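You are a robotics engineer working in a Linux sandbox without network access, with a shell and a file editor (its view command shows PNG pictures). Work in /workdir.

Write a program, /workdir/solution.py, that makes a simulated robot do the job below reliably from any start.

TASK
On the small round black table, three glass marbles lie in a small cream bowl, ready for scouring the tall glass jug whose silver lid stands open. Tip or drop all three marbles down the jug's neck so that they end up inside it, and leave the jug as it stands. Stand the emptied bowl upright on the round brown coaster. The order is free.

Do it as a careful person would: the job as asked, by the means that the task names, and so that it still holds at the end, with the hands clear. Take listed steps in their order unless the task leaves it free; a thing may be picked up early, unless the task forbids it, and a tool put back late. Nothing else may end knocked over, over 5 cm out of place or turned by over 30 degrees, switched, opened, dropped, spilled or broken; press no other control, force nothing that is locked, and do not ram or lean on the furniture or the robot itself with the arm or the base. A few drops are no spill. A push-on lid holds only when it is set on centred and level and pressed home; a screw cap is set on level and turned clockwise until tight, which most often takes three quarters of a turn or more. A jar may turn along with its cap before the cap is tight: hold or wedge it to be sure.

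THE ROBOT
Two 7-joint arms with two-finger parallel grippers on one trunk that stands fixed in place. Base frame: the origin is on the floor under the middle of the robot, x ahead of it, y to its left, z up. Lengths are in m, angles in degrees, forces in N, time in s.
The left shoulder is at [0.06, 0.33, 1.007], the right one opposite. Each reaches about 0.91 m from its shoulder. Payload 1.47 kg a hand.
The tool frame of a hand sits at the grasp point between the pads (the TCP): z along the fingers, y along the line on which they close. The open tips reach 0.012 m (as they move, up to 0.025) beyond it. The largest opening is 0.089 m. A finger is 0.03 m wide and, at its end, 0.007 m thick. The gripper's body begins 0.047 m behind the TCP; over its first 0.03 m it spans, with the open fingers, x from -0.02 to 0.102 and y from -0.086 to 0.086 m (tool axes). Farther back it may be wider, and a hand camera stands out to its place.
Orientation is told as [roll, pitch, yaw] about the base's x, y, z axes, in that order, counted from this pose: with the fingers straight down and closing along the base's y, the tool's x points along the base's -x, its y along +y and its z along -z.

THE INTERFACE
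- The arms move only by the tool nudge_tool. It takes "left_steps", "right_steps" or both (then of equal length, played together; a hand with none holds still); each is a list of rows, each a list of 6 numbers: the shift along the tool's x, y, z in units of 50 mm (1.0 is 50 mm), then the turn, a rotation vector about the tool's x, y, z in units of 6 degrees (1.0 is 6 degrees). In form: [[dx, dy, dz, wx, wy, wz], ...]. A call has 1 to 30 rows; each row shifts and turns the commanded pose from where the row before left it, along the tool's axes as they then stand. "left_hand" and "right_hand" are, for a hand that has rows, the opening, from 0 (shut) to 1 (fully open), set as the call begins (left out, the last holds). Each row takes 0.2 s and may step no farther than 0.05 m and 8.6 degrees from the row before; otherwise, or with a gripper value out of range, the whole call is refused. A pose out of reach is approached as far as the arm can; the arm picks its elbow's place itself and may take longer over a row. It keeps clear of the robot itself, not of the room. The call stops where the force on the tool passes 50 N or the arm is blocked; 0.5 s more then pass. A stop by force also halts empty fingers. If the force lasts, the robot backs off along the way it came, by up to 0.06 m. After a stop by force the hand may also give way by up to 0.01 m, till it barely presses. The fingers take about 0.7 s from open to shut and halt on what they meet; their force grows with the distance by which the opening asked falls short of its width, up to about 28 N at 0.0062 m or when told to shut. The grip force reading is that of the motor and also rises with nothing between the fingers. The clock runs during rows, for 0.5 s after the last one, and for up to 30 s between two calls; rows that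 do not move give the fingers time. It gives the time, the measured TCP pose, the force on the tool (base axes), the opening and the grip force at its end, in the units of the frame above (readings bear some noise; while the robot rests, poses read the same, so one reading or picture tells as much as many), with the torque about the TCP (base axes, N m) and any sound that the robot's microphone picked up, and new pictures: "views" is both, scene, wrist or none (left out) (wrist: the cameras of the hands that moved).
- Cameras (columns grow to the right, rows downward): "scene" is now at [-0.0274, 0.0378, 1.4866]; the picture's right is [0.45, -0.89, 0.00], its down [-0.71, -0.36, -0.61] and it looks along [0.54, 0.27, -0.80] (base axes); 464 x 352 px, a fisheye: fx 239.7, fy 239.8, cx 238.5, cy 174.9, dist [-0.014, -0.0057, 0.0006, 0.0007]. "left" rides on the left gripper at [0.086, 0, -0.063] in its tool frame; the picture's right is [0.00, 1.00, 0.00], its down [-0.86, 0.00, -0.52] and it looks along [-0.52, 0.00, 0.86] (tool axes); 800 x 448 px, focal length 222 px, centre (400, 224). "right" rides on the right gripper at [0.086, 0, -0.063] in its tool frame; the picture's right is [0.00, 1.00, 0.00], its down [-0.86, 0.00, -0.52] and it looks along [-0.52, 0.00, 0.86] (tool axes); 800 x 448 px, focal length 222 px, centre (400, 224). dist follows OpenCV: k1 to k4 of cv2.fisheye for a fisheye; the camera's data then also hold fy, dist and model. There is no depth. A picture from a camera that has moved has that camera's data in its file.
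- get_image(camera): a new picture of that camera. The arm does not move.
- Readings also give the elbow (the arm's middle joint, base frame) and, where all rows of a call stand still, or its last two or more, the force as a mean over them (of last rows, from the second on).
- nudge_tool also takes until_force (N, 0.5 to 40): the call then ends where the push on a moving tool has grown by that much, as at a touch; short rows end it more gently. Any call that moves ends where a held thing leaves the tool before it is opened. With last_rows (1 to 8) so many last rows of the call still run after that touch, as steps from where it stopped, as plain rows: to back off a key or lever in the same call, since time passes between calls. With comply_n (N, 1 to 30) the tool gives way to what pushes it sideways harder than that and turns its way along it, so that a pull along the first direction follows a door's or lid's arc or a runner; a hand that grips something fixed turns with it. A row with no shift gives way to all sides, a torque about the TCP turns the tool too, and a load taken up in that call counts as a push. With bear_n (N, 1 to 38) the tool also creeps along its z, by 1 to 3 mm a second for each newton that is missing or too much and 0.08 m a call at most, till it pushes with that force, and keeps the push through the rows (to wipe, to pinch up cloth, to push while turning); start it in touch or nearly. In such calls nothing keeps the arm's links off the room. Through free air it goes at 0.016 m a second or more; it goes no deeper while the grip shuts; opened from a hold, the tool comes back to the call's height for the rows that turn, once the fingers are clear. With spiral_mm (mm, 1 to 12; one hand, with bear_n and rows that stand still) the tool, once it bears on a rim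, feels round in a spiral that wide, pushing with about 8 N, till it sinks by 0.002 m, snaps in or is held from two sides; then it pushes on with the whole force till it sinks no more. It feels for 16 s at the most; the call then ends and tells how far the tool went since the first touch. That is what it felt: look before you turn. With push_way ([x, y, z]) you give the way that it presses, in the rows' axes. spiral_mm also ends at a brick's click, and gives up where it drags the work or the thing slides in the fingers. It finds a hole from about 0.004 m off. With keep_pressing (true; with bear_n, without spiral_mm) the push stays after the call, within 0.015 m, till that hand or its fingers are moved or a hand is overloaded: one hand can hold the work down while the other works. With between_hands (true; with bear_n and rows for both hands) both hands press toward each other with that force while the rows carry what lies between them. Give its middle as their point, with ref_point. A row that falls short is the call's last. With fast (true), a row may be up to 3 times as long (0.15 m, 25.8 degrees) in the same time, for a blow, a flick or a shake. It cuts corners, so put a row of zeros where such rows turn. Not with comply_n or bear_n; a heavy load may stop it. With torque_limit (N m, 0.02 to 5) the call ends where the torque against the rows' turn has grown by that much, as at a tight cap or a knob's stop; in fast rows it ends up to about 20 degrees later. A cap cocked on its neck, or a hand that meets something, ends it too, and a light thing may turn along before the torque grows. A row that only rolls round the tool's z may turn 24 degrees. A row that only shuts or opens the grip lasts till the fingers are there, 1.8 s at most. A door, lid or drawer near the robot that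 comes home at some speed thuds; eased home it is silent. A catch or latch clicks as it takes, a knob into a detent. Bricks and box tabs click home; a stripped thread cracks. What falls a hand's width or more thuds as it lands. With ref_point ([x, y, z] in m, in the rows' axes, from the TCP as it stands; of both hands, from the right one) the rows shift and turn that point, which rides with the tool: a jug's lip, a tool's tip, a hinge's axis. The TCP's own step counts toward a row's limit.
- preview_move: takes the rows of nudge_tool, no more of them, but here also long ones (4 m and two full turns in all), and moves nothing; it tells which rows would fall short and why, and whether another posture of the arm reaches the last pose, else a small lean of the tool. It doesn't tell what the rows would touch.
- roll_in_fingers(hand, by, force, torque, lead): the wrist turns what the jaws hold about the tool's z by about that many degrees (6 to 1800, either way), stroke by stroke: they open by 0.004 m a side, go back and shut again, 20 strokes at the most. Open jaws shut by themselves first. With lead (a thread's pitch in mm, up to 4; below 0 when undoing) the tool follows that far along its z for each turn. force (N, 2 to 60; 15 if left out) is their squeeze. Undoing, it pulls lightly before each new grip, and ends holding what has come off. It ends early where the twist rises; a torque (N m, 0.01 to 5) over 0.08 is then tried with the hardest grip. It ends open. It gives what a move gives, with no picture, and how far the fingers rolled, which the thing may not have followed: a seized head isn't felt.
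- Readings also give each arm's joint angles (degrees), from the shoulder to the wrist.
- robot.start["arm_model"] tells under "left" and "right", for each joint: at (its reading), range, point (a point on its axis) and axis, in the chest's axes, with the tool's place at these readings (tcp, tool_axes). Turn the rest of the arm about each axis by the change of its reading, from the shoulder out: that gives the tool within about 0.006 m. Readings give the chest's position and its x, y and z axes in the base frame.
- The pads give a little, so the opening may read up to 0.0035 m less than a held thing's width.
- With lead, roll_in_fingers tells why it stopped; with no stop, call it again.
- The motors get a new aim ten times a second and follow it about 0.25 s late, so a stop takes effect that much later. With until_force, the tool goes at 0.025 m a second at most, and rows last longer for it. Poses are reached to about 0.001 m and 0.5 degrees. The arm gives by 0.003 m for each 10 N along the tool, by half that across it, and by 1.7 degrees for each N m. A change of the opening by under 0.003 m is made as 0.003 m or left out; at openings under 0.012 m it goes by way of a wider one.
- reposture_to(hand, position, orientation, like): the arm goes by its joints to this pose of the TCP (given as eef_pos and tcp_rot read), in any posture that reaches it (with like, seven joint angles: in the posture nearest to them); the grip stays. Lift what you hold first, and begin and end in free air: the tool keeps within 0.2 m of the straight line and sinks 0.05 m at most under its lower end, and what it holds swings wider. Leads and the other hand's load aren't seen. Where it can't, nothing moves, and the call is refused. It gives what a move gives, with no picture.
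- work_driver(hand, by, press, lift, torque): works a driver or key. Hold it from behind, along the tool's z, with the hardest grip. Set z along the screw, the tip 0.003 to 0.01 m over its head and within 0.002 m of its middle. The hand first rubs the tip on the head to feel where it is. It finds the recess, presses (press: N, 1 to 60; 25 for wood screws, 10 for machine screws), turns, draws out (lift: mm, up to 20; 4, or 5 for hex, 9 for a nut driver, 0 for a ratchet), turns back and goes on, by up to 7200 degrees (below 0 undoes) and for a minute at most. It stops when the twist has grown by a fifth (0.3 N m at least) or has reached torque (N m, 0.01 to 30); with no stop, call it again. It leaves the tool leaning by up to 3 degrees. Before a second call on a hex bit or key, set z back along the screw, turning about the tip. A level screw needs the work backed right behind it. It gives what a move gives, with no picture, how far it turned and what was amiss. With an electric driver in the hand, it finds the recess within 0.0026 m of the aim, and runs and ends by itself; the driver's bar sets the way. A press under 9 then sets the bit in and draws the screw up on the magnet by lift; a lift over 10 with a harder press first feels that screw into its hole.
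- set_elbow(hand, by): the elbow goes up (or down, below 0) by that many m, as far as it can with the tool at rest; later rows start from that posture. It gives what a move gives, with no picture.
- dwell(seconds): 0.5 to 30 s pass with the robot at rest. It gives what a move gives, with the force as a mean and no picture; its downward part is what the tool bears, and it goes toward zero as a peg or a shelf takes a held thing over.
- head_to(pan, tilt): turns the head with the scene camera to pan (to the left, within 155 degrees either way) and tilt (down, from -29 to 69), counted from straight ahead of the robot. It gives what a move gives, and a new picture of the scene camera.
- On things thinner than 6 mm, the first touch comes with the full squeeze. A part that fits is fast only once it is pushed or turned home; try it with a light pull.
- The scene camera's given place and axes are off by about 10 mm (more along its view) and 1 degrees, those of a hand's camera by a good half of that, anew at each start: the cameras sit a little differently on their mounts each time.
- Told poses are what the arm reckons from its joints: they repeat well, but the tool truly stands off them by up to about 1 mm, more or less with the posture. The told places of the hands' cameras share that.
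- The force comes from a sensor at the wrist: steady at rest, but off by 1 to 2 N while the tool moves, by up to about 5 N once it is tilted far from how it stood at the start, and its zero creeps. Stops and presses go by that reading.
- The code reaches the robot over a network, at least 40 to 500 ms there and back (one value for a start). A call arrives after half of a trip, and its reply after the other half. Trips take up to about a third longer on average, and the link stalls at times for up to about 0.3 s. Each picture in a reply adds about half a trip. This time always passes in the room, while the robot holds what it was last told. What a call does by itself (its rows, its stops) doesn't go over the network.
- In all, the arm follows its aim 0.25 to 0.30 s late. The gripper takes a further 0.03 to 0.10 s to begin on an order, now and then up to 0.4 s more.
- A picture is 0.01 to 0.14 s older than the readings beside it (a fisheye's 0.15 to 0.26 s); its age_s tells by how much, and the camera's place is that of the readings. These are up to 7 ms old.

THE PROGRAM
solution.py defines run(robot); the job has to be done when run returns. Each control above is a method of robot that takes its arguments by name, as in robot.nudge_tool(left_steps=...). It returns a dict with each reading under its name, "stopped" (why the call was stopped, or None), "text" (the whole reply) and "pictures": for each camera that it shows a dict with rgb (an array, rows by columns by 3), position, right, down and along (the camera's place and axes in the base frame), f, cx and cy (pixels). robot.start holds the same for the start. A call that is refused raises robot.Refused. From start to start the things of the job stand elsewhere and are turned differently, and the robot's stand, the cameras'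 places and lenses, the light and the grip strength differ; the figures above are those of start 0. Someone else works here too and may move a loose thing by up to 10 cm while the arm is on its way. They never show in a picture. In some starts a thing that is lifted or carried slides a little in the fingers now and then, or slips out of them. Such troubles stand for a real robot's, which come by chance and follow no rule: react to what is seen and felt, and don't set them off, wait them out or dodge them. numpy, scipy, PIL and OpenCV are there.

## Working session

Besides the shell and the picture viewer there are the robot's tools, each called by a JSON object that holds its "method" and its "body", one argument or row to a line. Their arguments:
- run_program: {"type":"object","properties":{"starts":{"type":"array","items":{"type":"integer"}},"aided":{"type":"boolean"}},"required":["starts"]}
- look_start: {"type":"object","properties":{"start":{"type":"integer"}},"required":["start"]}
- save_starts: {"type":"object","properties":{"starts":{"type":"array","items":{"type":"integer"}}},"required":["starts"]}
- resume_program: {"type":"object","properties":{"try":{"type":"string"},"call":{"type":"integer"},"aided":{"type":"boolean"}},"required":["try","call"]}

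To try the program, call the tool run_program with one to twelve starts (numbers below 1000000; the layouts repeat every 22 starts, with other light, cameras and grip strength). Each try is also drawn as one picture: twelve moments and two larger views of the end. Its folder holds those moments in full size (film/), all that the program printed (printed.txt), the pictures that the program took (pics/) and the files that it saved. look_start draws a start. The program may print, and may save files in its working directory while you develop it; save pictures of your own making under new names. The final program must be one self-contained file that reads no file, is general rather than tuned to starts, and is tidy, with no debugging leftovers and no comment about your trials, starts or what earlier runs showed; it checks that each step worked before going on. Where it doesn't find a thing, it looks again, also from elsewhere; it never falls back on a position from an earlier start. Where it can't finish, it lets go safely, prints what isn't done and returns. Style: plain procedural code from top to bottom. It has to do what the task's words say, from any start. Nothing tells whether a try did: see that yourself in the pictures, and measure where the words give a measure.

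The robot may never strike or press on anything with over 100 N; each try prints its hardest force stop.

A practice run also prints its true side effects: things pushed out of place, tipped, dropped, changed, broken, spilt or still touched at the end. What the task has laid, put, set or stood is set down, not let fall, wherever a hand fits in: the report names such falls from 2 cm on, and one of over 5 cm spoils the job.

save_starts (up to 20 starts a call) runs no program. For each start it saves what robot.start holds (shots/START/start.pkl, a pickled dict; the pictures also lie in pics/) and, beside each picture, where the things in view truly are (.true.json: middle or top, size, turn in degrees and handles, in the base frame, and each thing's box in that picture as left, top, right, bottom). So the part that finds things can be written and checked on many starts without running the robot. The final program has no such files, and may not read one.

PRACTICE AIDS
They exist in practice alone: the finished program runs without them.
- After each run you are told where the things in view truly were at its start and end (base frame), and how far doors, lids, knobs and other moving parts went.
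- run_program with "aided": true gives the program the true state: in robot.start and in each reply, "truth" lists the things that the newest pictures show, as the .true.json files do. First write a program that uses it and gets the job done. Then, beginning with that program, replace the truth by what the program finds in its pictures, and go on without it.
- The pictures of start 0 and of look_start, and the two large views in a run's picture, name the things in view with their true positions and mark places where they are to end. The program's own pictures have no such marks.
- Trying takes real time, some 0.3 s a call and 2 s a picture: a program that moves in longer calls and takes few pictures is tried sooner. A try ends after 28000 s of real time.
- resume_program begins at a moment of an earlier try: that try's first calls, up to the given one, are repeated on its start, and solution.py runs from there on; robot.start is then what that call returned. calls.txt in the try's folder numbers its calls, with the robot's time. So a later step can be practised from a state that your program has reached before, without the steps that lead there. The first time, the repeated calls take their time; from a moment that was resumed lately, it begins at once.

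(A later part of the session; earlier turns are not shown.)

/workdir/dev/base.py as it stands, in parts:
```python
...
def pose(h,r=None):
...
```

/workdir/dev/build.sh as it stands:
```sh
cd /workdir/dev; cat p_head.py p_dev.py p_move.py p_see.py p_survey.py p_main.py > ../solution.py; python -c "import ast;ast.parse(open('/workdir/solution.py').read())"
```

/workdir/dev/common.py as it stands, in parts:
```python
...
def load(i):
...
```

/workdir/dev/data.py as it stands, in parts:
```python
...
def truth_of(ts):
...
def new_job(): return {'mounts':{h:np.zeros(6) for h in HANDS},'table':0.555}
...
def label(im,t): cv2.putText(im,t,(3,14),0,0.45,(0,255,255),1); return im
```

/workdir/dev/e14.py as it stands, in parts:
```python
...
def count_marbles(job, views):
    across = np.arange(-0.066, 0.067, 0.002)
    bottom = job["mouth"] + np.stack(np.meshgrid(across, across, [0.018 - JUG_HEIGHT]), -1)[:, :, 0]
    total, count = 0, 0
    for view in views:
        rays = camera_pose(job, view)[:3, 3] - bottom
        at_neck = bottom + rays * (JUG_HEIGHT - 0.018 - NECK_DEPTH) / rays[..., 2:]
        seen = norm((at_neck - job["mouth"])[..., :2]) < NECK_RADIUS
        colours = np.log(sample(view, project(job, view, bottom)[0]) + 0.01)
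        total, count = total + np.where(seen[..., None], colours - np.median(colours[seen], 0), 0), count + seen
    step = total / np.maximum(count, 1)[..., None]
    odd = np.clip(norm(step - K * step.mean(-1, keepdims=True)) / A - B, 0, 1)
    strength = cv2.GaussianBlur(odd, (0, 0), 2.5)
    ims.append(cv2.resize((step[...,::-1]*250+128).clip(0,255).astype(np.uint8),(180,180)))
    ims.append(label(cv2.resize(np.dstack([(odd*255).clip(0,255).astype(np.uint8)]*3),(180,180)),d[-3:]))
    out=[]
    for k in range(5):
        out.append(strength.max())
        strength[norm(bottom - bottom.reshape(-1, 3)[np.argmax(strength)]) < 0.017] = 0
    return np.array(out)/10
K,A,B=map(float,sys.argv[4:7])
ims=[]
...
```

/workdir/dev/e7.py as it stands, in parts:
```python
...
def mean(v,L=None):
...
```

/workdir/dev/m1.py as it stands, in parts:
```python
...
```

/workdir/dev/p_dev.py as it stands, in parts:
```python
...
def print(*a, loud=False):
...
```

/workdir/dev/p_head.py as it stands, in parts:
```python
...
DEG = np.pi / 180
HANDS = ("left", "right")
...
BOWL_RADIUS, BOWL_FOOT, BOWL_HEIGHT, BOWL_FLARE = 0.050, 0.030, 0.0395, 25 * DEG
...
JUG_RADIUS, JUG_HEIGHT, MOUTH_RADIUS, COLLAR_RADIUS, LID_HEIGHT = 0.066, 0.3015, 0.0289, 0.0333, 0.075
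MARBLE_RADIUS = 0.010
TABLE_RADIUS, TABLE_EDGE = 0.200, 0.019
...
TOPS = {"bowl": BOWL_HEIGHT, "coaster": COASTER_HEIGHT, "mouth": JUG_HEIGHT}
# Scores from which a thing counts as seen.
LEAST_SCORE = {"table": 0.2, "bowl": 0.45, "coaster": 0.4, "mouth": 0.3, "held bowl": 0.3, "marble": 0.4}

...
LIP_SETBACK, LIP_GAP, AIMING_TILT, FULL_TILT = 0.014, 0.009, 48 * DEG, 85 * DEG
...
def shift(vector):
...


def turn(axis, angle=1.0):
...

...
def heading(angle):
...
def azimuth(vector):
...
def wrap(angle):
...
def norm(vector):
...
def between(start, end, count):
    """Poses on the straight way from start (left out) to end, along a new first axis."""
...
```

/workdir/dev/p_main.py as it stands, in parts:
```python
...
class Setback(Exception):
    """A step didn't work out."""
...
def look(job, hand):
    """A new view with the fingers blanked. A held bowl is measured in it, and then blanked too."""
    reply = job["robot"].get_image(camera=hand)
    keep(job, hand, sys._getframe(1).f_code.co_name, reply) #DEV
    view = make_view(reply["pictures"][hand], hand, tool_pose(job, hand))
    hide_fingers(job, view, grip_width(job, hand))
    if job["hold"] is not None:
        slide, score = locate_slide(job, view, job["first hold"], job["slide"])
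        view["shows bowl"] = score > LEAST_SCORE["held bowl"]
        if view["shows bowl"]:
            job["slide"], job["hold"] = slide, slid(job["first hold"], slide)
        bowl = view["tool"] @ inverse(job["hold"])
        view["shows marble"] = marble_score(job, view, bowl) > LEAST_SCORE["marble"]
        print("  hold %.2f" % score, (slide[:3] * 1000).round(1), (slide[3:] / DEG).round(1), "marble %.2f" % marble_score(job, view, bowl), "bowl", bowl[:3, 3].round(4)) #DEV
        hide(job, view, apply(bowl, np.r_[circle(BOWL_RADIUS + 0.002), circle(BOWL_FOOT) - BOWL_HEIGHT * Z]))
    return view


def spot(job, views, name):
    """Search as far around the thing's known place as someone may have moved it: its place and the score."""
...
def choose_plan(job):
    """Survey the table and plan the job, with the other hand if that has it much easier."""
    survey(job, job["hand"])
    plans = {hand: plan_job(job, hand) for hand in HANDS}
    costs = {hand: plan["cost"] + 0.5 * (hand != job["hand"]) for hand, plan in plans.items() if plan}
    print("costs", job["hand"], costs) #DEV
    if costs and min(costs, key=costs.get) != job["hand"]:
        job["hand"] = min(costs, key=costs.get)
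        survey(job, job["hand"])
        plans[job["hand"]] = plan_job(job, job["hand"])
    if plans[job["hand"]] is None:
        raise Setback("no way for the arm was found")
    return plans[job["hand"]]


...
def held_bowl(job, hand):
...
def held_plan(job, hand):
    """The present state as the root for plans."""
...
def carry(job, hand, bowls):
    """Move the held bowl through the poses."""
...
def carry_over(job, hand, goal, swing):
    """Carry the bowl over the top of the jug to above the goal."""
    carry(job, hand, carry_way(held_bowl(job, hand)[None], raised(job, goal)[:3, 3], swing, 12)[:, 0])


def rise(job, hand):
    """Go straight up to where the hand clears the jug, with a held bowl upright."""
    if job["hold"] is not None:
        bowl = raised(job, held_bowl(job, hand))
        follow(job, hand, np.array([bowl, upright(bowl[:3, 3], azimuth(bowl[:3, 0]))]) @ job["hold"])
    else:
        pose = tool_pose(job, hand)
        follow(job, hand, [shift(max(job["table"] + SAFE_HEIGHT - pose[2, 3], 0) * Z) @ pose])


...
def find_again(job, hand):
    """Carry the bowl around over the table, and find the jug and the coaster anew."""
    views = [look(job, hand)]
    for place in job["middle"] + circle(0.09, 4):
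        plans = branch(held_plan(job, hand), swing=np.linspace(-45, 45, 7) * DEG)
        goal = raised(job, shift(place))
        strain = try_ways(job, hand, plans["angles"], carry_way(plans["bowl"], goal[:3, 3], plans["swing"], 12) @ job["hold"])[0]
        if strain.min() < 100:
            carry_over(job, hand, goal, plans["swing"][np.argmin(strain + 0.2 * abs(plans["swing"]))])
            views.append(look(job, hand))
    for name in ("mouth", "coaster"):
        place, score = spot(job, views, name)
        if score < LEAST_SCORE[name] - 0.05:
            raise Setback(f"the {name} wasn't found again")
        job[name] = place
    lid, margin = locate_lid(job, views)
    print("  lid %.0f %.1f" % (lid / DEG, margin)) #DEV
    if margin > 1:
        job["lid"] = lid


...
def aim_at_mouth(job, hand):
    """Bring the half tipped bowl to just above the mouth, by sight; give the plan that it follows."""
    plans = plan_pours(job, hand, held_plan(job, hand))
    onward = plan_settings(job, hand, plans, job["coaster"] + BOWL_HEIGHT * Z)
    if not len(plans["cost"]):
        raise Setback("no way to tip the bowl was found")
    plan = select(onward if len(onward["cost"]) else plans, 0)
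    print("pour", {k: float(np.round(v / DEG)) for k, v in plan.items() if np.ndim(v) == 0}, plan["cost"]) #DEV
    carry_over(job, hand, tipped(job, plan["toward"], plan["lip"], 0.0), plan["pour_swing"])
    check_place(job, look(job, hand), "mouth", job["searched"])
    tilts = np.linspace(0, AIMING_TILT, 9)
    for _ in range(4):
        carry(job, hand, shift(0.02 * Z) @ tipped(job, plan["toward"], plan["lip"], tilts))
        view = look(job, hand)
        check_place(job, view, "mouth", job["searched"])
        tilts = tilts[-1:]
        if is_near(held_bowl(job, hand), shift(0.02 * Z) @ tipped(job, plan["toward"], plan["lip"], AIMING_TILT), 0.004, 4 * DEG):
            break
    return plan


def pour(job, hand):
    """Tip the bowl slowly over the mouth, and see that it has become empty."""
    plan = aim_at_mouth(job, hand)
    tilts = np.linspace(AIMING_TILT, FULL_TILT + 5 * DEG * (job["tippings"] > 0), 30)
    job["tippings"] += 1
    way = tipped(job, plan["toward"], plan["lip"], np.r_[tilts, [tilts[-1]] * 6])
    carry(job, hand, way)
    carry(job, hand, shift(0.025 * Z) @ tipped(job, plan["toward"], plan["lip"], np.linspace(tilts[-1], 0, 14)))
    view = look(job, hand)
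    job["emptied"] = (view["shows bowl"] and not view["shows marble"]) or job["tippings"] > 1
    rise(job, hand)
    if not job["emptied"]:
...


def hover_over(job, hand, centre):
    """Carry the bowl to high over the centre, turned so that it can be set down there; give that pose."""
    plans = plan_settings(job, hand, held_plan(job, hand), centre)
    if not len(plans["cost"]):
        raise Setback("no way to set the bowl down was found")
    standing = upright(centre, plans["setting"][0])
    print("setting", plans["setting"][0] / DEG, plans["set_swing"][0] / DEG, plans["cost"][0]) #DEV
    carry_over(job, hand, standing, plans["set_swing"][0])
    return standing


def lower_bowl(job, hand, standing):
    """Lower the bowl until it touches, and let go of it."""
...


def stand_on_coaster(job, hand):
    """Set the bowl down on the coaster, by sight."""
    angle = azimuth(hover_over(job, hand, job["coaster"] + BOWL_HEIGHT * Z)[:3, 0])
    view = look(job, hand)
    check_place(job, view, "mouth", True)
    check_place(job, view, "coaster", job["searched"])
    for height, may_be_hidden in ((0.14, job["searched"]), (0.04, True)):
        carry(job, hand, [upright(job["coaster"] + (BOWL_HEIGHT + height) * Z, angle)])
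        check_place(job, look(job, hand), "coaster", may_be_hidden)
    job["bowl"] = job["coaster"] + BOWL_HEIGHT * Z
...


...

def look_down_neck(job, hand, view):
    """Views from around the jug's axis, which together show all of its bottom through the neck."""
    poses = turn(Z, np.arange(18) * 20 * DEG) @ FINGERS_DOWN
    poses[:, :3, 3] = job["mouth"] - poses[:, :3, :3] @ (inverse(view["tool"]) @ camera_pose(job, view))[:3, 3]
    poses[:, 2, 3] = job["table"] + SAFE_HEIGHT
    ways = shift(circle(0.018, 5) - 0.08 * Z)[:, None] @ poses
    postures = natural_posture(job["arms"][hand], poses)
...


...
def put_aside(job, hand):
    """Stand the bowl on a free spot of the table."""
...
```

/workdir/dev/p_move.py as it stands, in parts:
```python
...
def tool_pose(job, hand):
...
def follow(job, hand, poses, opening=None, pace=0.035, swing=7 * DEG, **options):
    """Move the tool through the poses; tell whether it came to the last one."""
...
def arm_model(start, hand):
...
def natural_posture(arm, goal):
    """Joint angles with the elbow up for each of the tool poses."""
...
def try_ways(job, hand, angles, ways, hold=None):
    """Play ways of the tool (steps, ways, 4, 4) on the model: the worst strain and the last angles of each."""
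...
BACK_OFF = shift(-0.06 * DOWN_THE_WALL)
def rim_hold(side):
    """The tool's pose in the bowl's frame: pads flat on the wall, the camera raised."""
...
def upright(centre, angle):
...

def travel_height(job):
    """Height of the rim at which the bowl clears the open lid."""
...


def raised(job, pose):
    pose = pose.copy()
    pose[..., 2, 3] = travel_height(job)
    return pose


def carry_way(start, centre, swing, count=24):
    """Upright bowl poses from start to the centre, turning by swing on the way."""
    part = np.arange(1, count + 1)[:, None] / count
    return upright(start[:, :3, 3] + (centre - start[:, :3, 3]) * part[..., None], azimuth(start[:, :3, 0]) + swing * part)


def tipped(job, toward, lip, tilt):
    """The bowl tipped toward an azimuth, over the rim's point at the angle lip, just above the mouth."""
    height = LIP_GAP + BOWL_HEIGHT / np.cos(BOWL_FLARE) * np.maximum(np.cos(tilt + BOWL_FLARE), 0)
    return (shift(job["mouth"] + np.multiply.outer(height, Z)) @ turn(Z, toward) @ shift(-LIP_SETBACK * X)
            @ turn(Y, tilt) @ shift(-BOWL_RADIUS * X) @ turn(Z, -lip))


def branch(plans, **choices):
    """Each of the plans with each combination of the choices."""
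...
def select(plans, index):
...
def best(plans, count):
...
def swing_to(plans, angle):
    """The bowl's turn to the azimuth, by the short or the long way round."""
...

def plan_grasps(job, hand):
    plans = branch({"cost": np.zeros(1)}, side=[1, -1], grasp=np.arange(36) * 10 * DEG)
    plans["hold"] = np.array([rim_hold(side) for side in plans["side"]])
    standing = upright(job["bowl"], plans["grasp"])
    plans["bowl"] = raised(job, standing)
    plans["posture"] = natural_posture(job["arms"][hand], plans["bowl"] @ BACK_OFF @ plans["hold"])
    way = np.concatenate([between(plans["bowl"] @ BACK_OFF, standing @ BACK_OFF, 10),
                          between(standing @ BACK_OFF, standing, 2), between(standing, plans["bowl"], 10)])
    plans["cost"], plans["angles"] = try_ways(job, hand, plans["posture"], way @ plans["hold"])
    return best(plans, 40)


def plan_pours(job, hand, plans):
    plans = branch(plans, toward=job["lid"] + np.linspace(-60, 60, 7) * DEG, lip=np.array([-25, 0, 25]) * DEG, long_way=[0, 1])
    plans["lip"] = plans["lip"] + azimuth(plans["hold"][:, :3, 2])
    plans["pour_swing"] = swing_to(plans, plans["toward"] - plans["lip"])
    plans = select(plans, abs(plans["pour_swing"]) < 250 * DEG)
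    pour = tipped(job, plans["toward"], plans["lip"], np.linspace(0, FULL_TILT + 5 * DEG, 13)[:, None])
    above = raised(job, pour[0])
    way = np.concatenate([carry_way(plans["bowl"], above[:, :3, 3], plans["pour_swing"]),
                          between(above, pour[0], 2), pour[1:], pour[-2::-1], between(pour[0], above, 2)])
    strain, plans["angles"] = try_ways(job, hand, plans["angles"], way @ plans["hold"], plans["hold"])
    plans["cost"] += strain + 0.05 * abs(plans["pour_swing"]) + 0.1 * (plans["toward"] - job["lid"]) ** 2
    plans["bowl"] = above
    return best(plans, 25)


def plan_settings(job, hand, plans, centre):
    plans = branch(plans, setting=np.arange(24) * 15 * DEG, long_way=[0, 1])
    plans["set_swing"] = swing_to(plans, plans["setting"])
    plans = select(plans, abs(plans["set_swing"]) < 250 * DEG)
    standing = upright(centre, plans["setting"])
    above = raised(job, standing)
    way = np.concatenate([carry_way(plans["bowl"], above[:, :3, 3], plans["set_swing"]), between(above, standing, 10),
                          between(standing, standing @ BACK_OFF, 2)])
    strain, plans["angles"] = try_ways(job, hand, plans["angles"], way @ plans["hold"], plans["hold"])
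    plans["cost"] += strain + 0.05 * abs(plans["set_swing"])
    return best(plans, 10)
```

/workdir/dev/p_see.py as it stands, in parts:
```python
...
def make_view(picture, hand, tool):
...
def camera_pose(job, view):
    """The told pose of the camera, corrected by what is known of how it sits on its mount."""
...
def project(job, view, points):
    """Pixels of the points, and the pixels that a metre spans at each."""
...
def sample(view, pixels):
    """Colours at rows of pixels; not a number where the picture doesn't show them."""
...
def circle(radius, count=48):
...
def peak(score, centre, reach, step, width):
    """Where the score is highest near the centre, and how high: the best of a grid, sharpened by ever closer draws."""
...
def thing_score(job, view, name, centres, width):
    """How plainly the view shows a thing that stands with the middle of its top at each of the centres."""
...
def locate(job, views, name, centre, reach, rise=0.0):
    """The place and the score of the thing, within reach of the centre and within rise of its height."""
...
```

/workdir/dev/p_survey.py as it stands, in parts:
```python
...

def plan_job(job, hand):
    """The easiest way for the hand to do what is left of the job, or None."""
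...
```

View /workdir/dev/a.png

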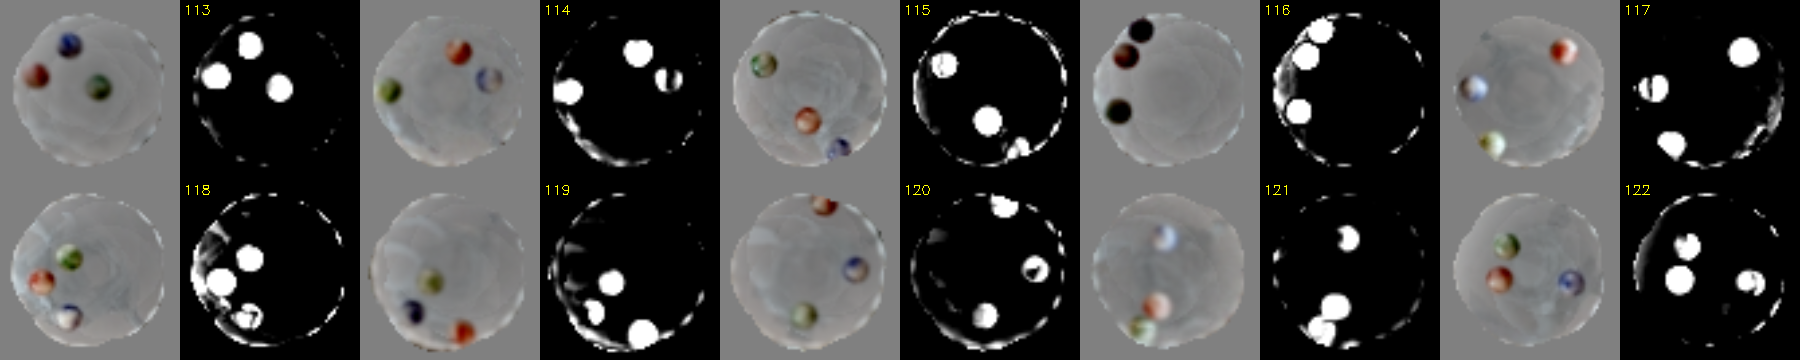

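```bash
cd /workdir/dev; python - <<'EOF'
s=open('e14.py').read()
s=s.replace('''    odd = np.clip''','''    step = (step - median_filter(np.where(count[..., None] > 0, step, 0), (N, N, 1))) * (count[..., None] > 0)
    odd = np.clip''').replace("K,A,B=map(float,sys.argv[4:7])","K,A,B=map(float,sys.argv[4:7]);N=int(sys.argv[7])\nfrom scipy.ndimage import median_filter")
open('e14.py','w').write(s)
EOF
for p in "0.0215 0.07 0.85 0.04 0.7 17" "0.0215 0.07 0.85 0.03 0.7 15"  "0.021 0.07 0.8 0.03 0.8 15" "0.0215 0.07 0.8 0.04 0.6 15"; do echo $p; python e14.py 010 $p | tr '\n' ' '; echo; done
```

```text
0.0215 0.07 0.85 0.04 0.7 17
113 [88. 83. 81. 11. 10.] 114 [89. 85. 49. 27. 21.] 115 [90. 83. 59. 19. 18.] 116 [87. 85. 81. 41. 28.] 117 [90. 80. 78. 15. 13.] 118 [90. 86. 77. 62. 55.] 119 [88. 82. 68. 40. 18.] 120 [76. 72. 62. 19. 16.] 121 [88. 84. 73. 12. 12.] 122 [89. 78. 70. 10.  8.] 
0.0215 0.07 0.85 0.03 0.7 15
113 [91. 85. 85. 18. 17.] 114 [90. 88. 59. 38. 38.] 115 [91. 87. 67. 28. 25.] 116 [89. 88. 85. 51. 44.] 117 [92. 84. 81. 27. 25.] 118 [94. 88. 75. 70. 60.] 119 [90. 85. 75. 57. 34.] 120 [85. 74. 73. 31. 30.] 121 [91. 88. 79. 24. 21.] 122 [91. 82. 80. 15. 12.] 
0.021 0.07 0.8 0.03 0.8 15
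113 [91. 87. 86. 24. 22.] 114 [90. 88. 59. 43. 34.] 115 [91. 87. 65. 31. 25.] 116 [89. 89. 83. 52. 49.] 117 [92. 85. 78. 40. 33.] 118 [93. 88. 77. 73. 60.] 119 [88. 84. 76. 59. 38.] 120 [84. 75. 70. 36. 32.] 121 [91. 87. 79. 26. 24.] 122 [90. 82. 80. 17. 14.] 
0.0215 0.07 0.8 0.04 0.6 15
113 [90. 85. 85. 20. 19.] 114 [89. 87. 55. 41. 38.] 115 [90. 85. 64. 27. 26.] 116 [89. 88. 85. 51. 46.] 117 [90. 83. 81. 31. 27.] 118 [92. 87. 72. 72. 52.] 119 [89. 82. 74. 53. 36.] 120 [80. 72. 70. 33. 31.] 121 [90. 87. 76. 24. 21.] 122 [90. 80. 75. 17. 14.] 
```

View /workdir/dev/a.png

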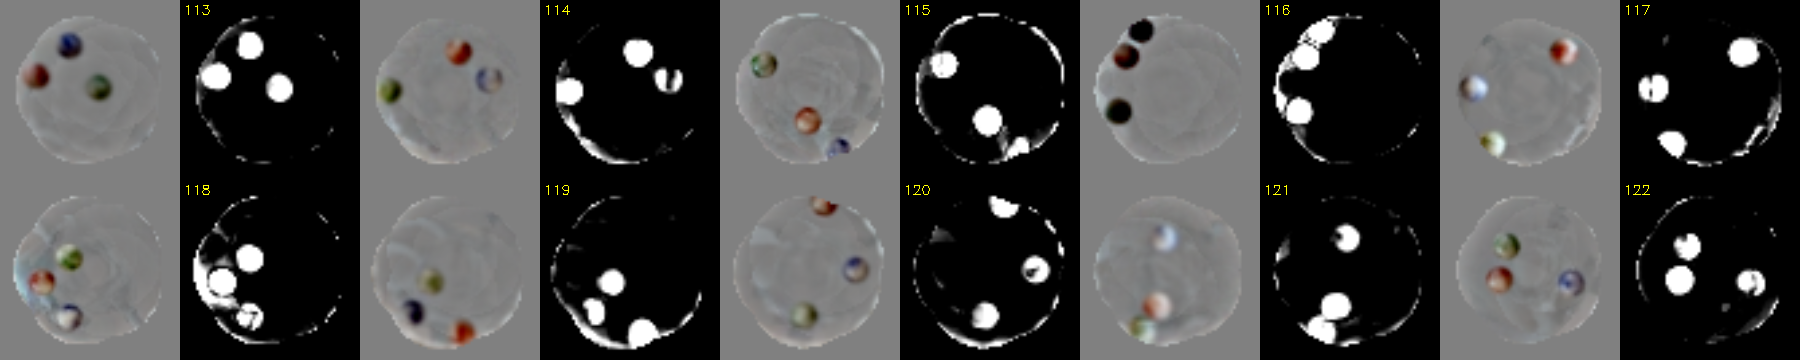

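```bash
cd /workdir/dev; python - <<'EOF'
s=open('e14.py').read()
a=s.index('    step = total /'); b=s.index('    out=[]')
s=s[:a]+'''    floor = {"image": np.where(count[..., None] > 0, total / np.maximum(count, 1)[..., None], np.nan).astype(np.float32)}
    pixels = ((bottom - bottom[0, 0]) / 0.002)[..., :2].reshape(-1, 1, 2)
    ring = circle(MARBLE_RADIUS / 0.002, 24)[:, :2]
    step = sample(floor, pixels + 0.7 * ring) - sample(floor, pixels + 1.3 * ring)
    values = np.tanh((norm(step - K * step.mean(-1, keepdims=True)) / A) ** B)
    strength = (np.nansum(values, 1) / np.maximum(np.isfinite(values).sum(1), N)).reshape(count.shape)
    ims.append(cv2.resize((np.nan_to_num(floor['image'])[...,::-1]*250+128).clip(0,255).astype(np.uint8),(180,180)))
    ims.append(label(cv2.resize(np.dstack([(strength*255).clip(0,255).astype(np.uint8)]*3),(180,180)),d[-3:]))
'''+s[b:]
open('e15.py','w').write(s)
EOF
for p in "0.0225 0.07 0.85 0.06 2 14" "0.0225 0.07 0.7 0.08 2 14"  "0.0225 0.07 0.5 0.12 2 14" "0.0225 0.07 0.7 0.06 3 14"; do echo $p; python e15.py 010 $p | tr '\n' ' '; echo; done
```

```text
0.0225 0.07 0.85 0.06 2 14
113 [100.  99.  90.  44.  39.] 114 [100. 100.  59.  43.  36.] 115 [100.  96.  85.  39.  39.] 116 [100. 100. 100.  64.  44.] 117 [99. 99. 92. 43. 36.] 118 [100.  97.  78.  51.  50.] 119 [100.  98.  80.  39.  34.] 120 [94. 83. 74. 32. 29.] 121 [97. 89. 79. 42. 37.] 122 [99. 87. 78. 42. 37.] 
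0.0225 0.07 0.7 0.08 2 14
113 [100. 100.  94.  44.  40.] 114 [100. 100.  65.  47.  37.] 115 [98. 94. 87. 48. 47.] 116 [100. 100. 100.  64.  48.] 117 [100.  99.  91.  45.  39.] 118 [100.  94.  88.  57.  52.] 119 [100.  94.  91.  47.  43.] 120 [91. 79. 78. 46. 40.] 121 [99. 94. 80. 43. 39.] 122 [98. 81. 80. 41. 40.] 
0.0225 0.07 0.5 0.12 2 14
113 [100.  99.  95.  42.  41.] 114 [100.  96.  65.  46.  36.] 115 [95. 89. 85. 51. 49.] 116 [100. 100. 100.  64.  49.] 117 [99. 98. 85. 45. 39.] 118 [99. 90. 89. 55. 52.] 119 [100.  96.  79.  49.  43.] 120 [88. 78. 73. 50. 42.] 121 [97. 91. 75. 42. 38.] 122 [92. 75. 71. 42. 38.] 
0.0225 0.07 0.7 0.06 3 14
113 [100. 100.  99.  46.  44.] 114 [100. 100.  76.  55.  41.] 115 [100.  99.  97.  56.  55.] 116 [100. 100. 100.  53.  46.] 117 [100. 100.  99.  48.  45.] 118 [100. 100.  93.  63.  62.] 119 [100. 100.  99.  55.  50.] 120 [98. 91. 88. 55. 48.] 121 [100. 100.  90.  48.  46.] 122 [100.  92.  90.  46.  41.] 
```

View /workdir/dev/a.png

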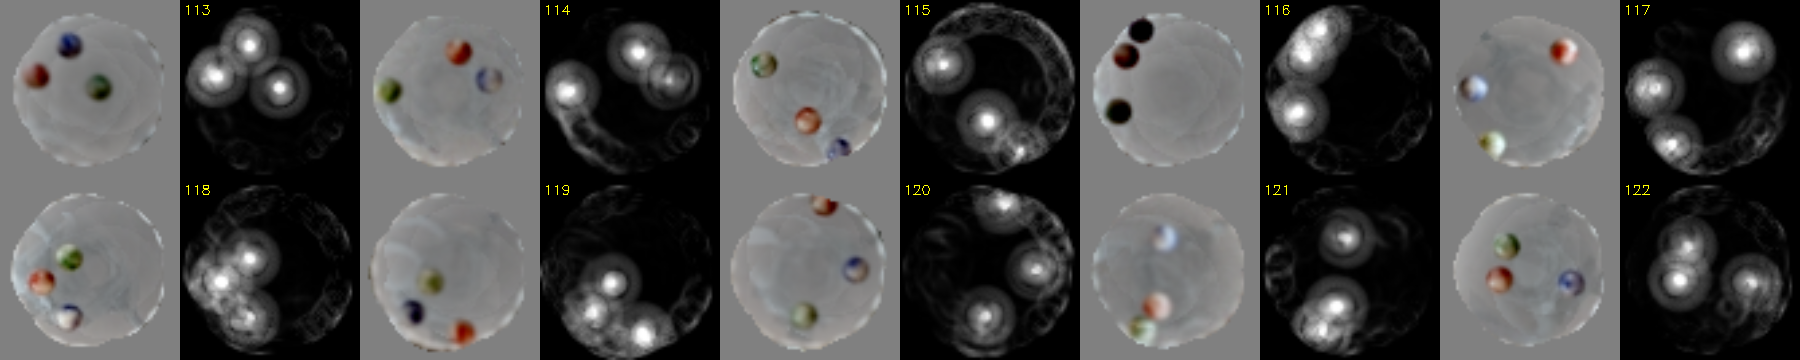

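```bash
cd /workdir/dev
python - <<'EOF'
s=open('p_see.py').read()
s+='''

def stitch_bottom(job, views, spots):
    """The jug's bottom at a grid of spots, pieced together from what the views show of it through the neck."""
    total, count = 0, 0
    for view in views:
        rays = camera_pose(job, view)[:3, 3] - spots
        at_neck = spots + rays * (job["mouth"][2] - NECK_DEPTH - spots[..., 2:]) / rays[..., 2:]
        seen = norm((at_neck - job["mouth"])[..., :2]) < NECK_RADIUS
        colours = np.log(sample(view, project(job, view, spots)[0]) + 0.01)
        total, count = total + np.where(seen[..., None], colours - np.median(colours[seen], 0), 0), count + seen[..., None]
    return {"image": np.where(count > 0, total / np.maximum(count, 1), np.nan).astype(np.float32)}


def count_marbles(job, views):
    """How many round spots of another colour the views show on the jug's bottom."""
    pitch = 0.002
    cells = np.stack(np.meshgrid(np.arange(67), np.arange(67)), -1)
    spots = job["mouth"] + np.dstack([(cells - 33) * pitch, np.full((67, 67), JUG_BOTTOM + MARBLE_RADIUS - JUG_HEIGHT)])
    bottom = stitch_bottom(job, views, spots)
    cells, ring = cells.reshape(-1, 1, 2), circle(MARBLE_RADIUS / pitch, 24)[:, :2]
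    step = sample(bottom, cells + 0.7 * ring) - sample(bottom, cells + 1.3 * ring)
    edges = np.tanh((norm(step - 0.7 * step.mean(-1, keepdims=True)) / 0.06) ** 3)
    scores, count = np.nansum(edges, 1) / np.maximum(np.isfinite(edges).sum(1), 14), 0
    out = [] #DEV
    while scores.max() > LEAST_SCORE["marble in jug"]:
        out.append(scores.max()) #DEV
        scores[norm(cells - cells[np.argmax(scores)])[:, 0] * pitch < 1.7 * MARBLE_RADIUS] = 0
        count += 1
    print("  marbles", np.round(out, 2), "%.2f" % scores.max()) #DEV
    return count
'''
open('p_see.py','w').write(s)
s=open('p_head.py').read()
s=s.replace('MARBLE_RADIUS = 0.010','NECK_RADIUS, NECK_DEPTH, JUG_BOTTOM = 0.0225, 0.07, 0.008\nMARBLES, MARBLE_RADIUS = 3, 0.010').replace('"marble": 0.4}','"marble in bowl": 0.4,\n               "marble in jug": 0.7}')
open('p_head.py','w').write(s)
s=open('p_main.py').read()
s=s.replace('LEAST_SCORE["marble"]','LEAST_SCORE["marble in bowl"]')
s=s.replace('''    look_down_neck(job, hand, view)

''','''    job["mouth"] = spot(job, look_down_neck(job, hand, view), "mouth")[0]
    views = look_down_neck(job, hand, view)
    
''') if False else s
s=s.replace('''    look_down_neck(job, hand, view)

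''','''    views = look_down_neck(job, hand, view)
    job["mouth"] = locate(job, views, "mouth", job["mouth"], 0.008)[0]
    job["counted"] = count_marbles(job, views)
    if job["counted"] < MARBLES:
        raise Setback(f"only {job['counted']} marbles are seen in the jug")

''').replace('circle(0.018, 5)','circle(0.021, 5)')
open('p_main.py','w').write(s)
EOF
sh build.sh
cat > mc.py <<'EOF'
from data import *
exec(open('p_survey.py').read())
rng=np.random.default_rng(int(sys.argv[1])); mode=sys.argv[2]
import json
bad=0; cs=[]
for it in range(int(sys.argv[3])):
    i=rng.integers(40); s,_=load(i); T={}
    for c in ['scene','left','right']: T.update(truth_of(json.load(open(f'/workdir/shots/{i}/pics/000_{c}.true.json'))['things']))
    job=new_job(); job['reading']=s; job['arms']={h:arm_model(s,h) for h in HANDS}; job['emptied']=False
    V=[make_view(s['pictures'][h],h,tool_pose(job,h)) for h in HANDS]
    mid=peak(lambda c,w: np.mean([thing_score(job,v,'table',c,w) for v in V],0),np.array([0.55,0,0.6]),[0.35,0.5,0.2],[0.02]*3,0.016)[0]
    while True:
        job.update({k:T[k].copy() for k in TOPS}); job['lid']=rng.uniform(0,2*np.pi); n=rng.choice(list(TOPS))
        if mode=='move': job[n]+=rng.uniform(0.04,0.1)*heading(rng.uniform(0,7)); job['lid']=T['lid']
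        else:
            for k in TOPS: job[k]+=rng.uniform(0,0.015)*heading(rng.uniform(0,7))
        R={'bowl':.05,'coaster':.044,'mouth':.066}
        P=dict(job); P['mouth']=job['mouth']+0.0135*heading(job['lid'])
        if all(norm((job[k]-mid)[:2])<0.205-R[k]*0.8 for k in TOPS) and all(norm((P[a]-P[b])[:2])>R[a]+R[b]+0.0135*('mouth' in (a,b))+0.005 for a,b in (('bowl','coaster'),('bowl','mouth'),('coaster','mouth'))): break
    t=time.time(); c=[]
    for h in HANDS:
        p=plan_job(job,h); c.append(p['cost'] if p else 99)
    cs.append(min(c))
    if min(c)>3:
        g=[len(plan_grasps(job,h)['cost']) for h in HANDS]
        print(i,n,np.round(c,1),'grasps',g,*[(k,job[k][:2].round(2).tolist(),'d %.3f az %.0f'%(norm((job[k]-job['mouth'])[:2]),wrap(azimuth(job[k]-job['mouth'])-job['lid'])/DEG)) for k in ('bowl','coaster')],job['mouth'][:2].round(2),'lid %.0f'%(job['lid']/DEG),flush=True)
print(mode,np.percentile(cs,[50,90,97,100]).round(2),'%.1fs'%(time.time()-t))
EOF
(OMP_NUM_THREADS=1 timeout 560 python mc.py 1 move 120 > mc1.txt 2>&1 &  OMP_NUM_THREADS=1 timeout 560 python mc.py 2 jitter 120 > mc2.txt 2>&1; wait); cat mc1.txt mc2.txt
```

```text
18 mouth [ 3. 99.] grasps [14, 23] ('bowl', [0.39, -0.03], 'd 0.244 az -41') ('coaster', [0.55, 0.07], 'd 0.255 az 3') [0.34 0.21] lid -38
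31 mouth [99 99] grasps [14, 12] ('bowl', [0.54, -0.18], 'd 0.163 az -63') ('coaster', [0.72, -0.12], 'd 0.154 az 13') [ 0.6  -0.03] lid -49
31 coaster [99 99] grasps [12, 12] ('bowl', [0.54, -0.18], 'd 0.187 az -36') ('coaster', [0.63, -0.09], 'd 0.142 az 8') [0.52 0.01] lid -49
move [ 0.48  0.96  1.31 99.  ] 1.5s
21 bowl [99 99] grasps [10, 16] ('bowl', [0.48, -0.05], 'd 0.197 az -6') ('coaster', [0.64, -0.04], 'd 0.141 az 46') [0.61 0.09] lid 235
jitter [ 0.56  1.5   2.05 99.  ] 1.2s
```

```bash
cd /workdir/dev; cat > mc3.py <<'EOF'
from data import *
exec(open('p_survey.py').read())
for i,b,c,m,lid in ((21,[.48,-.05],[.64,-.04],[.61,.09],235),(31,[.54,-.18],[.72,-.12],[.6,-.03],-49),(31,[.54,-.18],[.63,-.09],[.52,.01],-49),(18,[.39,-.03],[.55,.07],[.34,.21],-38)):
    s,_=load(i); job=new_job(); job['arms']={h:arm_model(s,h) for h in HANDS}; job['emptied']=False
    job.update(bowl=np.r_[b,.5945],coaster=np.r_[c,.56],mouth=np.r_[m,.8565],lid=lid*DEG)
    for h in HANDS:
        g=plan_grasps(job,h); p=plan_pours(job,h,g); q=plan_settings(job,h,p,job['coaster']+BOWL_HEIGHT*Z); r=plan_settings(job,h,g,job['coaster']+BOWL_HEIGHT*Z)
        print(i,h,[(len(x['cost']),x['cost'][:1].round(1).tolist()) for x in (g,p,q,r)])
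EOF
python mc3.py
```

```text
21 left [(10, [0.0]), (0, []), (0, []), (10, [0.1])]
21 right [(15, [0.0]), (0, []), (0, []), (10, [0.0])]
31 left [(15, [0.0]), (25, [0.5]), (0, []), (0, [])]
31 right [(12, [0.0]), (25, [0.3]), (0, []), (10, [0.5])]
31 left [(13, [0.0]), (25, [0.3]), (10, [1.4]), (10, [1.1])]
31 right [(11, [0.0]), (25, [0.3]), (10, [1.3]), (10, [0.9])]
18 left [(13, [0.0]), (3, [2.3]), (10, [3.0]), (10, [0.0])]
18 right [(26, [0.0]), (12, [1.1]), (10, [2.1]), (10, [0.0])]
```

```bash
cd /workdir/dev
python - <<'EOF'
s=open('p_move.py').read()
a=s.index('def plan_grasps')
s=s[:a]+'''def plan_grasps(job, hand):
    """The best ways to take the bowl by its wall and to lift it."""
    plans = branch({"cost": np.zeros(1)}, side=[1, -1], grasp=np.arange(36) * 10 * DEG)
    plans["hold"] = np.array([rim_hold(side) for side in plans["side"]])
    standing = upright(job["bowl"], plans["grasp"])
    plans["bowl"] = raised(job, standing)
    plans["posture"] = natural_posture(job["arms"][hand], plans["bowl"] @ BACK_OFF @ plans["hold"])
    way = np.concatenate([between(plans["bowl"] @ BACK_OFF, standing @ BACK_OFF, 10), between(standing @ BACK_OFF, standing, 2)])
    down, angles = try_ways(job, hand, plans["posture"], way @ plans["hold"])
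    up, plans["angles"] = try_ways(job, hand, angles, between(standing, plans["bowl"], 14) @ plans["hold"], plans["hold"])
    plans["cost"] = np.maximum(down, up)
    return best(plans, 40)


def plan_pours(job, hand, plans):
    """The best ways on from the plans to tip the bowl over the mouth, from the side that the lid leaves free."""
    plans = branch(plans, toward=job["lid"] + np.linspace(-60, 60, 7) * DEG, skew=np.arange(-2, 4) * 25 * DEG, long_way=[0, 1])
    plans["lip"] = azimuth(plans["hold"][:, :3, 2]) + plans["skew"] * np.sign(plans["hold"][:, 1, 2])
    plans["swing"] = swing_to(plans, plans["toward"] - plans["lip"])
    plans = select(plans, abs(plans["swing"]) < 250 * DEG)
    pour = tipped(job, plans["toward"], plans["lip"], np.linspace(0, FULL_TILT + 5 * DEG, 13)[:, None])
    above = raised(job, pour[0])
    way = np.concatenate([carry_way(plans["bowl"], above[:, :3, 3], plans["swing"]),
                          between(above, pour[0], 2), pour[1:], pour[-2::-1], between(pour[0], above, 2)])
    strain, plans["angles"] = try_ways(job, hand, plans["angles"], way @ plans["hold"], plans["hold"])
    plans["cost"] += (strain + 0.05 * abs(plans["swing"]) + 0.1 * (plans["toward"] - job["lid"]) ** 2
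                      + 2 * (abs(plans["skew"]) > 30 * DEG))
    plans["bowl"] = above
    return best(plans, 25)


def plan_settings(job, hand, plans, centre):
    """The best ways on from the plans to stand the bowl with its rim around the centre, and to leave it."""
    plans = branch(plans, setting=np.arange(24) * 15 * DEG, long_way=[0, 1])
    plans["last swing"] = swing_to(plans, plans["setting"])
    plans = select(plans, abs(plans["last swing"]) < 250 * DEG)
    standing = upright(centre, plans["setting"])
    above = raised(job, standing)
    way = np.concatenate([carry_way(plans["bowl"], above[:, :3, 3], plans["last swing"]), between(above, standing, 14)])
    down, angles = try_ways(job, hand, plans["angles"], way @ plans["hold"], plans["hold"])
    way = np.concatenate([between(standing, standing @ BACK_OFF, 2), between(standing @ BACK_OFF, above @ BACK_OFF, 10)])
    up = try_ways(job, hand, angles, way @ plans["hold"])[0]
    plans["cost"] += np.maximum(down, up) + 0.05 * abs(plans["last swing"])
    return best(plans, 10)


def plan_rest(job, hand, plans):
    """The best way on from the plans, or None. A pour will do alone, as the bowl can be taken anew after it."""
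    if not job["emptied"]:
        plans = plan_pours(job, hand, plans)
    whole = plan_settings(job, hand, plans, job["coaster"] + BOWL_HEIGHT * Z)
    if len(whole["cost"]):
        return select(whole, 0)
    if len(plans["cost"]) and not job["emptied"]:
        return {**select(plans, 0), "cost": plans["cost"][0] + 20}
    return None
'''
open('p_move.py','w').write(s)
s=open('p_survey.py').read()
s=s[:s.index('def plan_job')]
open('p_survey.py','w').write(s)
s=open('p_main.py').read()
s=s.replace('plan_job(job, hand) for','plan_rest(job, hand, plan_grasps(job, hand)) for').replace('plan_job(job, job["hand"])','plan_rest(job, job["hand"], plan_grasps(job, job["hand"]))')
a=s.index('    plans = plan_pours(job, hand, held_plan'); b=s.index('    print("pour"')
s=s[:a]+'''    plan = plan_rest(job, hand, held_plan(job, hand))
    if plan is None:
        put_aside(job, hand)
        raise Setback("the bowl can't be tipped as it is held")
'''+s[b:]
s=s.replace('plan["pour_swing"]','plan["swing"]')
a=s.index('def hover_over'); b=s.index('def lower_bowl')
s=s[:a]+'''def hover_over(job, hand, centre):
    """Carry the bowl to high over the centre, turned so that it can be set down there; tell whether there is a way."""
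    plans = plan_settings(job, hand, held_plan(job, hand), centre)
    if len(plans["cost"]):
        print("setting", plans["setting"][0] / DEG, plans["last swing"][0] / DEG, plans["cost"][0]) #DEV
        carry_over(job, hand, shift(centre), plans["last swing"][0])
    return len(plans["cost"]) > 0


'''+s[b:]
s=s.replace('''    angle = azimuth(hover_over(job, hand, job["coaster"] + BOWL_HEIGHT * Z)[:3, 0])
''','''    if not hover_over(job, hand, job["coaster"] + BOWL_HEIGHT * Z):
        put_aside(job, hand)
        raise Setback("the bowl can't be set on the coaster as it is held")
    angle = azimuth(held_bowl(job, hand)[:3, 0])
''')
s=s.replace('''            if job["hold"] is not None:
                lower_bowl(job, hand, hover_over(job, hand, centre))
''','''            if job["hold"] is not None and hover_over(job, hand, centre):
                lower_bowl(job, hand, upright(centre, azimuth(held_bowl(job, hand)[:3, 0])))
''')
open('p_main.py','w').write(s)
s=open('mc.py').read().replace("plan_job(job,h)","plan_rest(job,h,plan_grasps(job,h))")
open('mc.py','w').write(s)
EOF
sh build.sh; python mc3.py
(OMP_NUM_THREADS=1 timeout 540 python mc.py 1 move 100 > mc1.txt 2>&1 &  OMP_NUM_THREADS=1 timeout 540 python mc.py 2 jitter 100 > mc2.txt 2>&1; wait); cat mc1.txt mc2.txt
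```

```text
21 left [(10, [0.0]), (0, []), (0, []), (10, [0.1])]
21 right [(16, [0.0]), (0, []), (0, []), (10, [0.0])]
31 left [(15, [0.0]), (25, [0.5]), (0, []), (0, [])]
31 right [(13, [0.0]), (25, [0.3]), (0, []), (10, [1.0])]
31 left [(13, [0.0]), (25, [0.3]), (0, []), (0, [])]
31 right [(12, [0.0]), (25, [0.3]), (0, []), (0, [])]
18 left [(13, [0.0]), (3, [2.3]), (9, [3.1]), (10, [0.0])]
18 right [(27, [0.0]), (12, [1.1]), (0, []), (10, [0.0])]
31 mouth [20.4 20.3] grasps [14, 13] ('bowl', [0.54, -0.18], 'd 0.163 az -63') ('coaster', [0.72, -0.12], 'd 0.154 az 13') [ 0.6  -0.03] lid -49
31 coaster [20.3 20.3] grasps [12, 13] ('bowl', [0.54, -0.18], 'd 0.187 az -36') ('coaster', [0.63, -0.09], 'd 0.142 az 8') [0.52 0.01] lid -49
39 coaster [20.5 20.3] grasps [7, 24] ('bowl', [0.46, -0.15], 'd 0.199 az -77') ('coaster', [0.63, 0.01], 'd 0.149 az 10') [0.48 0.04] lid -21
17 coaster [20.5 20.3] grasps [7, 24] ('bowl', [0.46, -0.15], 'd 0.199 az -77') ('coaster', [0.62, -0.02], 'd 0.153 az -2') [0.48 0.04] lid -21
move [ 0.51  0.99 20.31 20.34] 2.0s
33 mouth [99 99] grasps [0, 0] ('bowl', [0.5, 0.06], 'd 0.150 az 9') ('coaster', [0.33, -0.01], 'd 0.166 az 78') [ 0.48 -0.09] lid 73
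jitter [ 0.6   1.55  2.03 99.  ] 1.5s
```

```bash
cd /workdir/dev
python - <<'EOF'
s=open('p_move.py').read()
a=s.index('def travel_height'); b=s.index('def tipped')
s=s[:a]+'''def raised(job, pose):
    """The bowl's pose lifted to where it clears the lid; from under the handle, the way up leans away from it."""
    place = pose[..., :3, 3]
    away = (place - job["mouth"] - 0.085 * heading(job["lid"])) * [1, 1, 0]
    lean = np.maximum(0.095 / (norm(away) + 1e-6) - 1, 0) * (place[..., 2] < job["mouth"][2] - 0.05)
    height = job["mouth"][2] + LID_HEIGHT + BOWL_HEIGHT + 0.027
    return shift(1.6 * lean[..., None] * away + (height - place[..., 2:]) * Z) @ pose


def carry_way(start, goal, swing, count=24):
    """Bowl poses from start to goal, turning about the vertical by swing on the way."""
    unswung = turn(Z, -swing) @ goal
    unswung[..., :3, 3] = goal[..., :3, 3]
    poses = between(start, unswung, count)
    poses[..., :3, :3] = (turn(Z, np.multiply.outer(np.arange(1, count + 1) / count, swing)) @ poses)[..., :3, :3]
    return poses


'''+s[b:]
a=s.index('def plan_pours'); b=s.index('def plan_settings')
s=s[:a]+'''def plan_pours(job, hand, plans):
    """The best ways on from the plans to tip the bowl over the mouth, from the side that the lid leaves free."""
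    plans = branch(plans, toward=job["lid"] + np.linspace(-60, 60, 7) * DEG, lip=np.array([-25, 0, 25]) * DEG,
                   tilt=np.array([0, 36]) * DEG, long_way=[0, 1])
    plans["lip"] = plans["lip"] + azimuth(plans["hold"][:, :3, 2])
    plans["swing"] = swing_to(plans, plans["toward"] - plans["lip"])
    plans = select(plans, abs(plans["swing"]) < 250 * DEG)
    pour = tipped(job, plans["toward"], plans["lip"], np.linspace(plans["tilt"], FULL_TILT + 5 * DEG, 13))
    above = raised(job, pour[0])
    way = np.concatenate([carry_way(plans["bowl"], above, plans["swing"]),
                          between(above, pour[0], 2), pour[1:], pour[-2::-1], between(pour[0], above, 2)])
    strain, plans["angles"] = try_ways(job, hand, plans["angles"], way @ plans["hold"], plans["hold"])
    plans["cost"] += strain + 0.05 * abs(plans["swing"]) + 0.1 * (plans["toward"] - job["lid"]) ** 2 + plans["tilt"]
    plans["bowl"] = above
    return best(plans, 25)


'''+s[b:]
s=s.replace('carry_way(plans["bowl"], above[:, :3, 3], plans["last swing"])','carry_way(plans["bowl"], above, plans["last swing"])')
s=s.replace('between(standing @ BACK_OFF, above @ BACK_OFF, 10)])\n    up','between(standing, shift(0.4 * Z) @ standing, 10) @ BACK_OFF])\n    up')
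open('p_move.py','w').write(s)
s=open('p_main.py').read()
s=s.replace('carry_way(held_bowl(job, hand)[None], raised(job, goal)[:3, 3], swing, 12)[:, 0]','carry_way(held_bowl(job, hand), raised(job, goal), swing, 12)')
s=s.replace('''    """Go straight up to where the hand clears the jug, with a held bowl upright."""
    if job["hold"] is not None:
        bowl = raised(job, held_bowl(job, hand))
        follow(job, hand, np.array([bowl, upright(bowl[:3, 3], azimuth(bowl[:3, 0]))]) @ job["hold"])
''','''    """Go up to where the hand clears the jug."""
    if job["hold"] is not None:
        follow(job, hand, [raised(job, held_bowl(job, hand)) @ job["hold"]])
''')
s=s.replace('''        goal = raised(job, shift(place))
        strain = try_ways(job, hand, plans["angles"], carry_way(plans["bowl"], goal[:3, 3], plans["swing"], 12) @ job["hold"])[0]
        if strain.min() < 100:
            carry_over(job, hand, goal, plans["swing"][np.argmin(strain + 0.2 * abs(plans["swing"]))])
''','''        goals = raised(job, upright(place, azimuth(plans["bowl"][:, :3, 0]) + plans["swing"]))
        strain = try_ways(job, hand, plans["angles"], carry_way(plans["bowl"], goals, plans["swing"]) @ job["hold"])[0]
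        easiest = np.argmin(strain + 0.2 * abs(plans["swing"]))
        if strain[easiest] < 100:
            carry_over(job, hand, goals[easiest], plans["swing"][easiest])
''')
s=s.replace('tipped(job, plan["toward"], plan["lip"], 0.0)','tipped(job, plan["toward"], plan["lip"], plan["tilt"])').replace('np.linspace(0, AIMING_TILT, 9)','np.linspace(plan["tilt"], AIMING_TILT, 9)').replace('np.linspace(tilts[-1], 0, 14)','np.linspace(tilts[-1], plan["tilt"], 14)')
s=s.replace('carry_over(job, hand, shift(centre), plans["last swing"][0])','carry_over(job, hand, upright(centre, plans["setting"][0]), plans["last swing"][0])')
s=s.replace('''    for height, may_be_hidden in ((0.14, job["searched"]), (0.04, True)):
        carry(job, hand, [upright(job["coaster"] + (BOWL_HEIGHT + height) * Z, angle)])
''','''    for stop, may_be_hidden in ((3, job["searched"]), (0, True)):
        standing = upright(job["coaster"] + BOWL_HEIGHT * Z, angle)
        carry(job, hand, [between(standing, raised(job, standing), 10)[stop]])
''')
open('p_main.py','w').write(s)
s=open('mc.py').read()
s=s.replace('''        else:
''','''        elif mode=='any':
            A=turn(Z,rng.uniform(0,7))[:3,:3]; new=np.r_[rng.uniform(0.39,0.59),rng.uniform(-0.14,0.15),mid[2]]
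            for k in TOPS: job[k]=A@(job[k]-mid)+new+rng.uniform(0,0.015)*heading(rng.uniform(0,7))
        else:
''').replace("norm((job[k]-mid)[:2])<0.205","norm((job[k]-(new if mode=='any' else mid))[:2])<0.205")
open('mc.py','w').write(s)
EOF
sh build.sh; python mc3.py
(OMP_NUM_THREADS=1 timeout 540 python mc.py 1 move 100 > mc1.txt 2>&1 &  OMP_NUM_THREADS=1 timeout 540 python mc.py 2 any 100 > mc2.txt 2>&1; wait); cat mc1.txt mc2.txt
```

```text
21 left [(10, [0.0]), (23, [1.7]), (10, [2.0]), (10, [0.1])]
21 right [(16, [0.0]), (7, [2.0]), (10, [2.8]), (10, [0.0])]
31 left [(15, [0.0]), (25, [0.5]), (0, []), (0, [])]
31 right [(13, [0.0]), (25, [0.3]), (0, []), (10, [0.0])]
31 left [(13, [0.0]), (25, [0.3]), (6, [1.4]), (2, [1.4])]
31 right [(12, [0.0]), (25, [0.3]), (10, [0.7]), (10, [0.0])]
18 left [(13, [0.0]), (25, [1.2]), (10, [1.3]), (10, [0.0])]
18 right [(25, [0.0]), (25, [1.0]), (10, [1.1]), (10, [0.0])]
31 mouth [20.4 20.3] grasps [14, 13] ('bowl', [0.54, -0.18], 'd 0.163 az -63') ('coaster', [0.72, -0.12], 'd 0.154 az 13') [ 0.6  -0.03] lid -49
move [ 0.5   0.88  1.15 20.33] 2.0s
any [0.58 1.33 2.11 2.73] 1.3s
```

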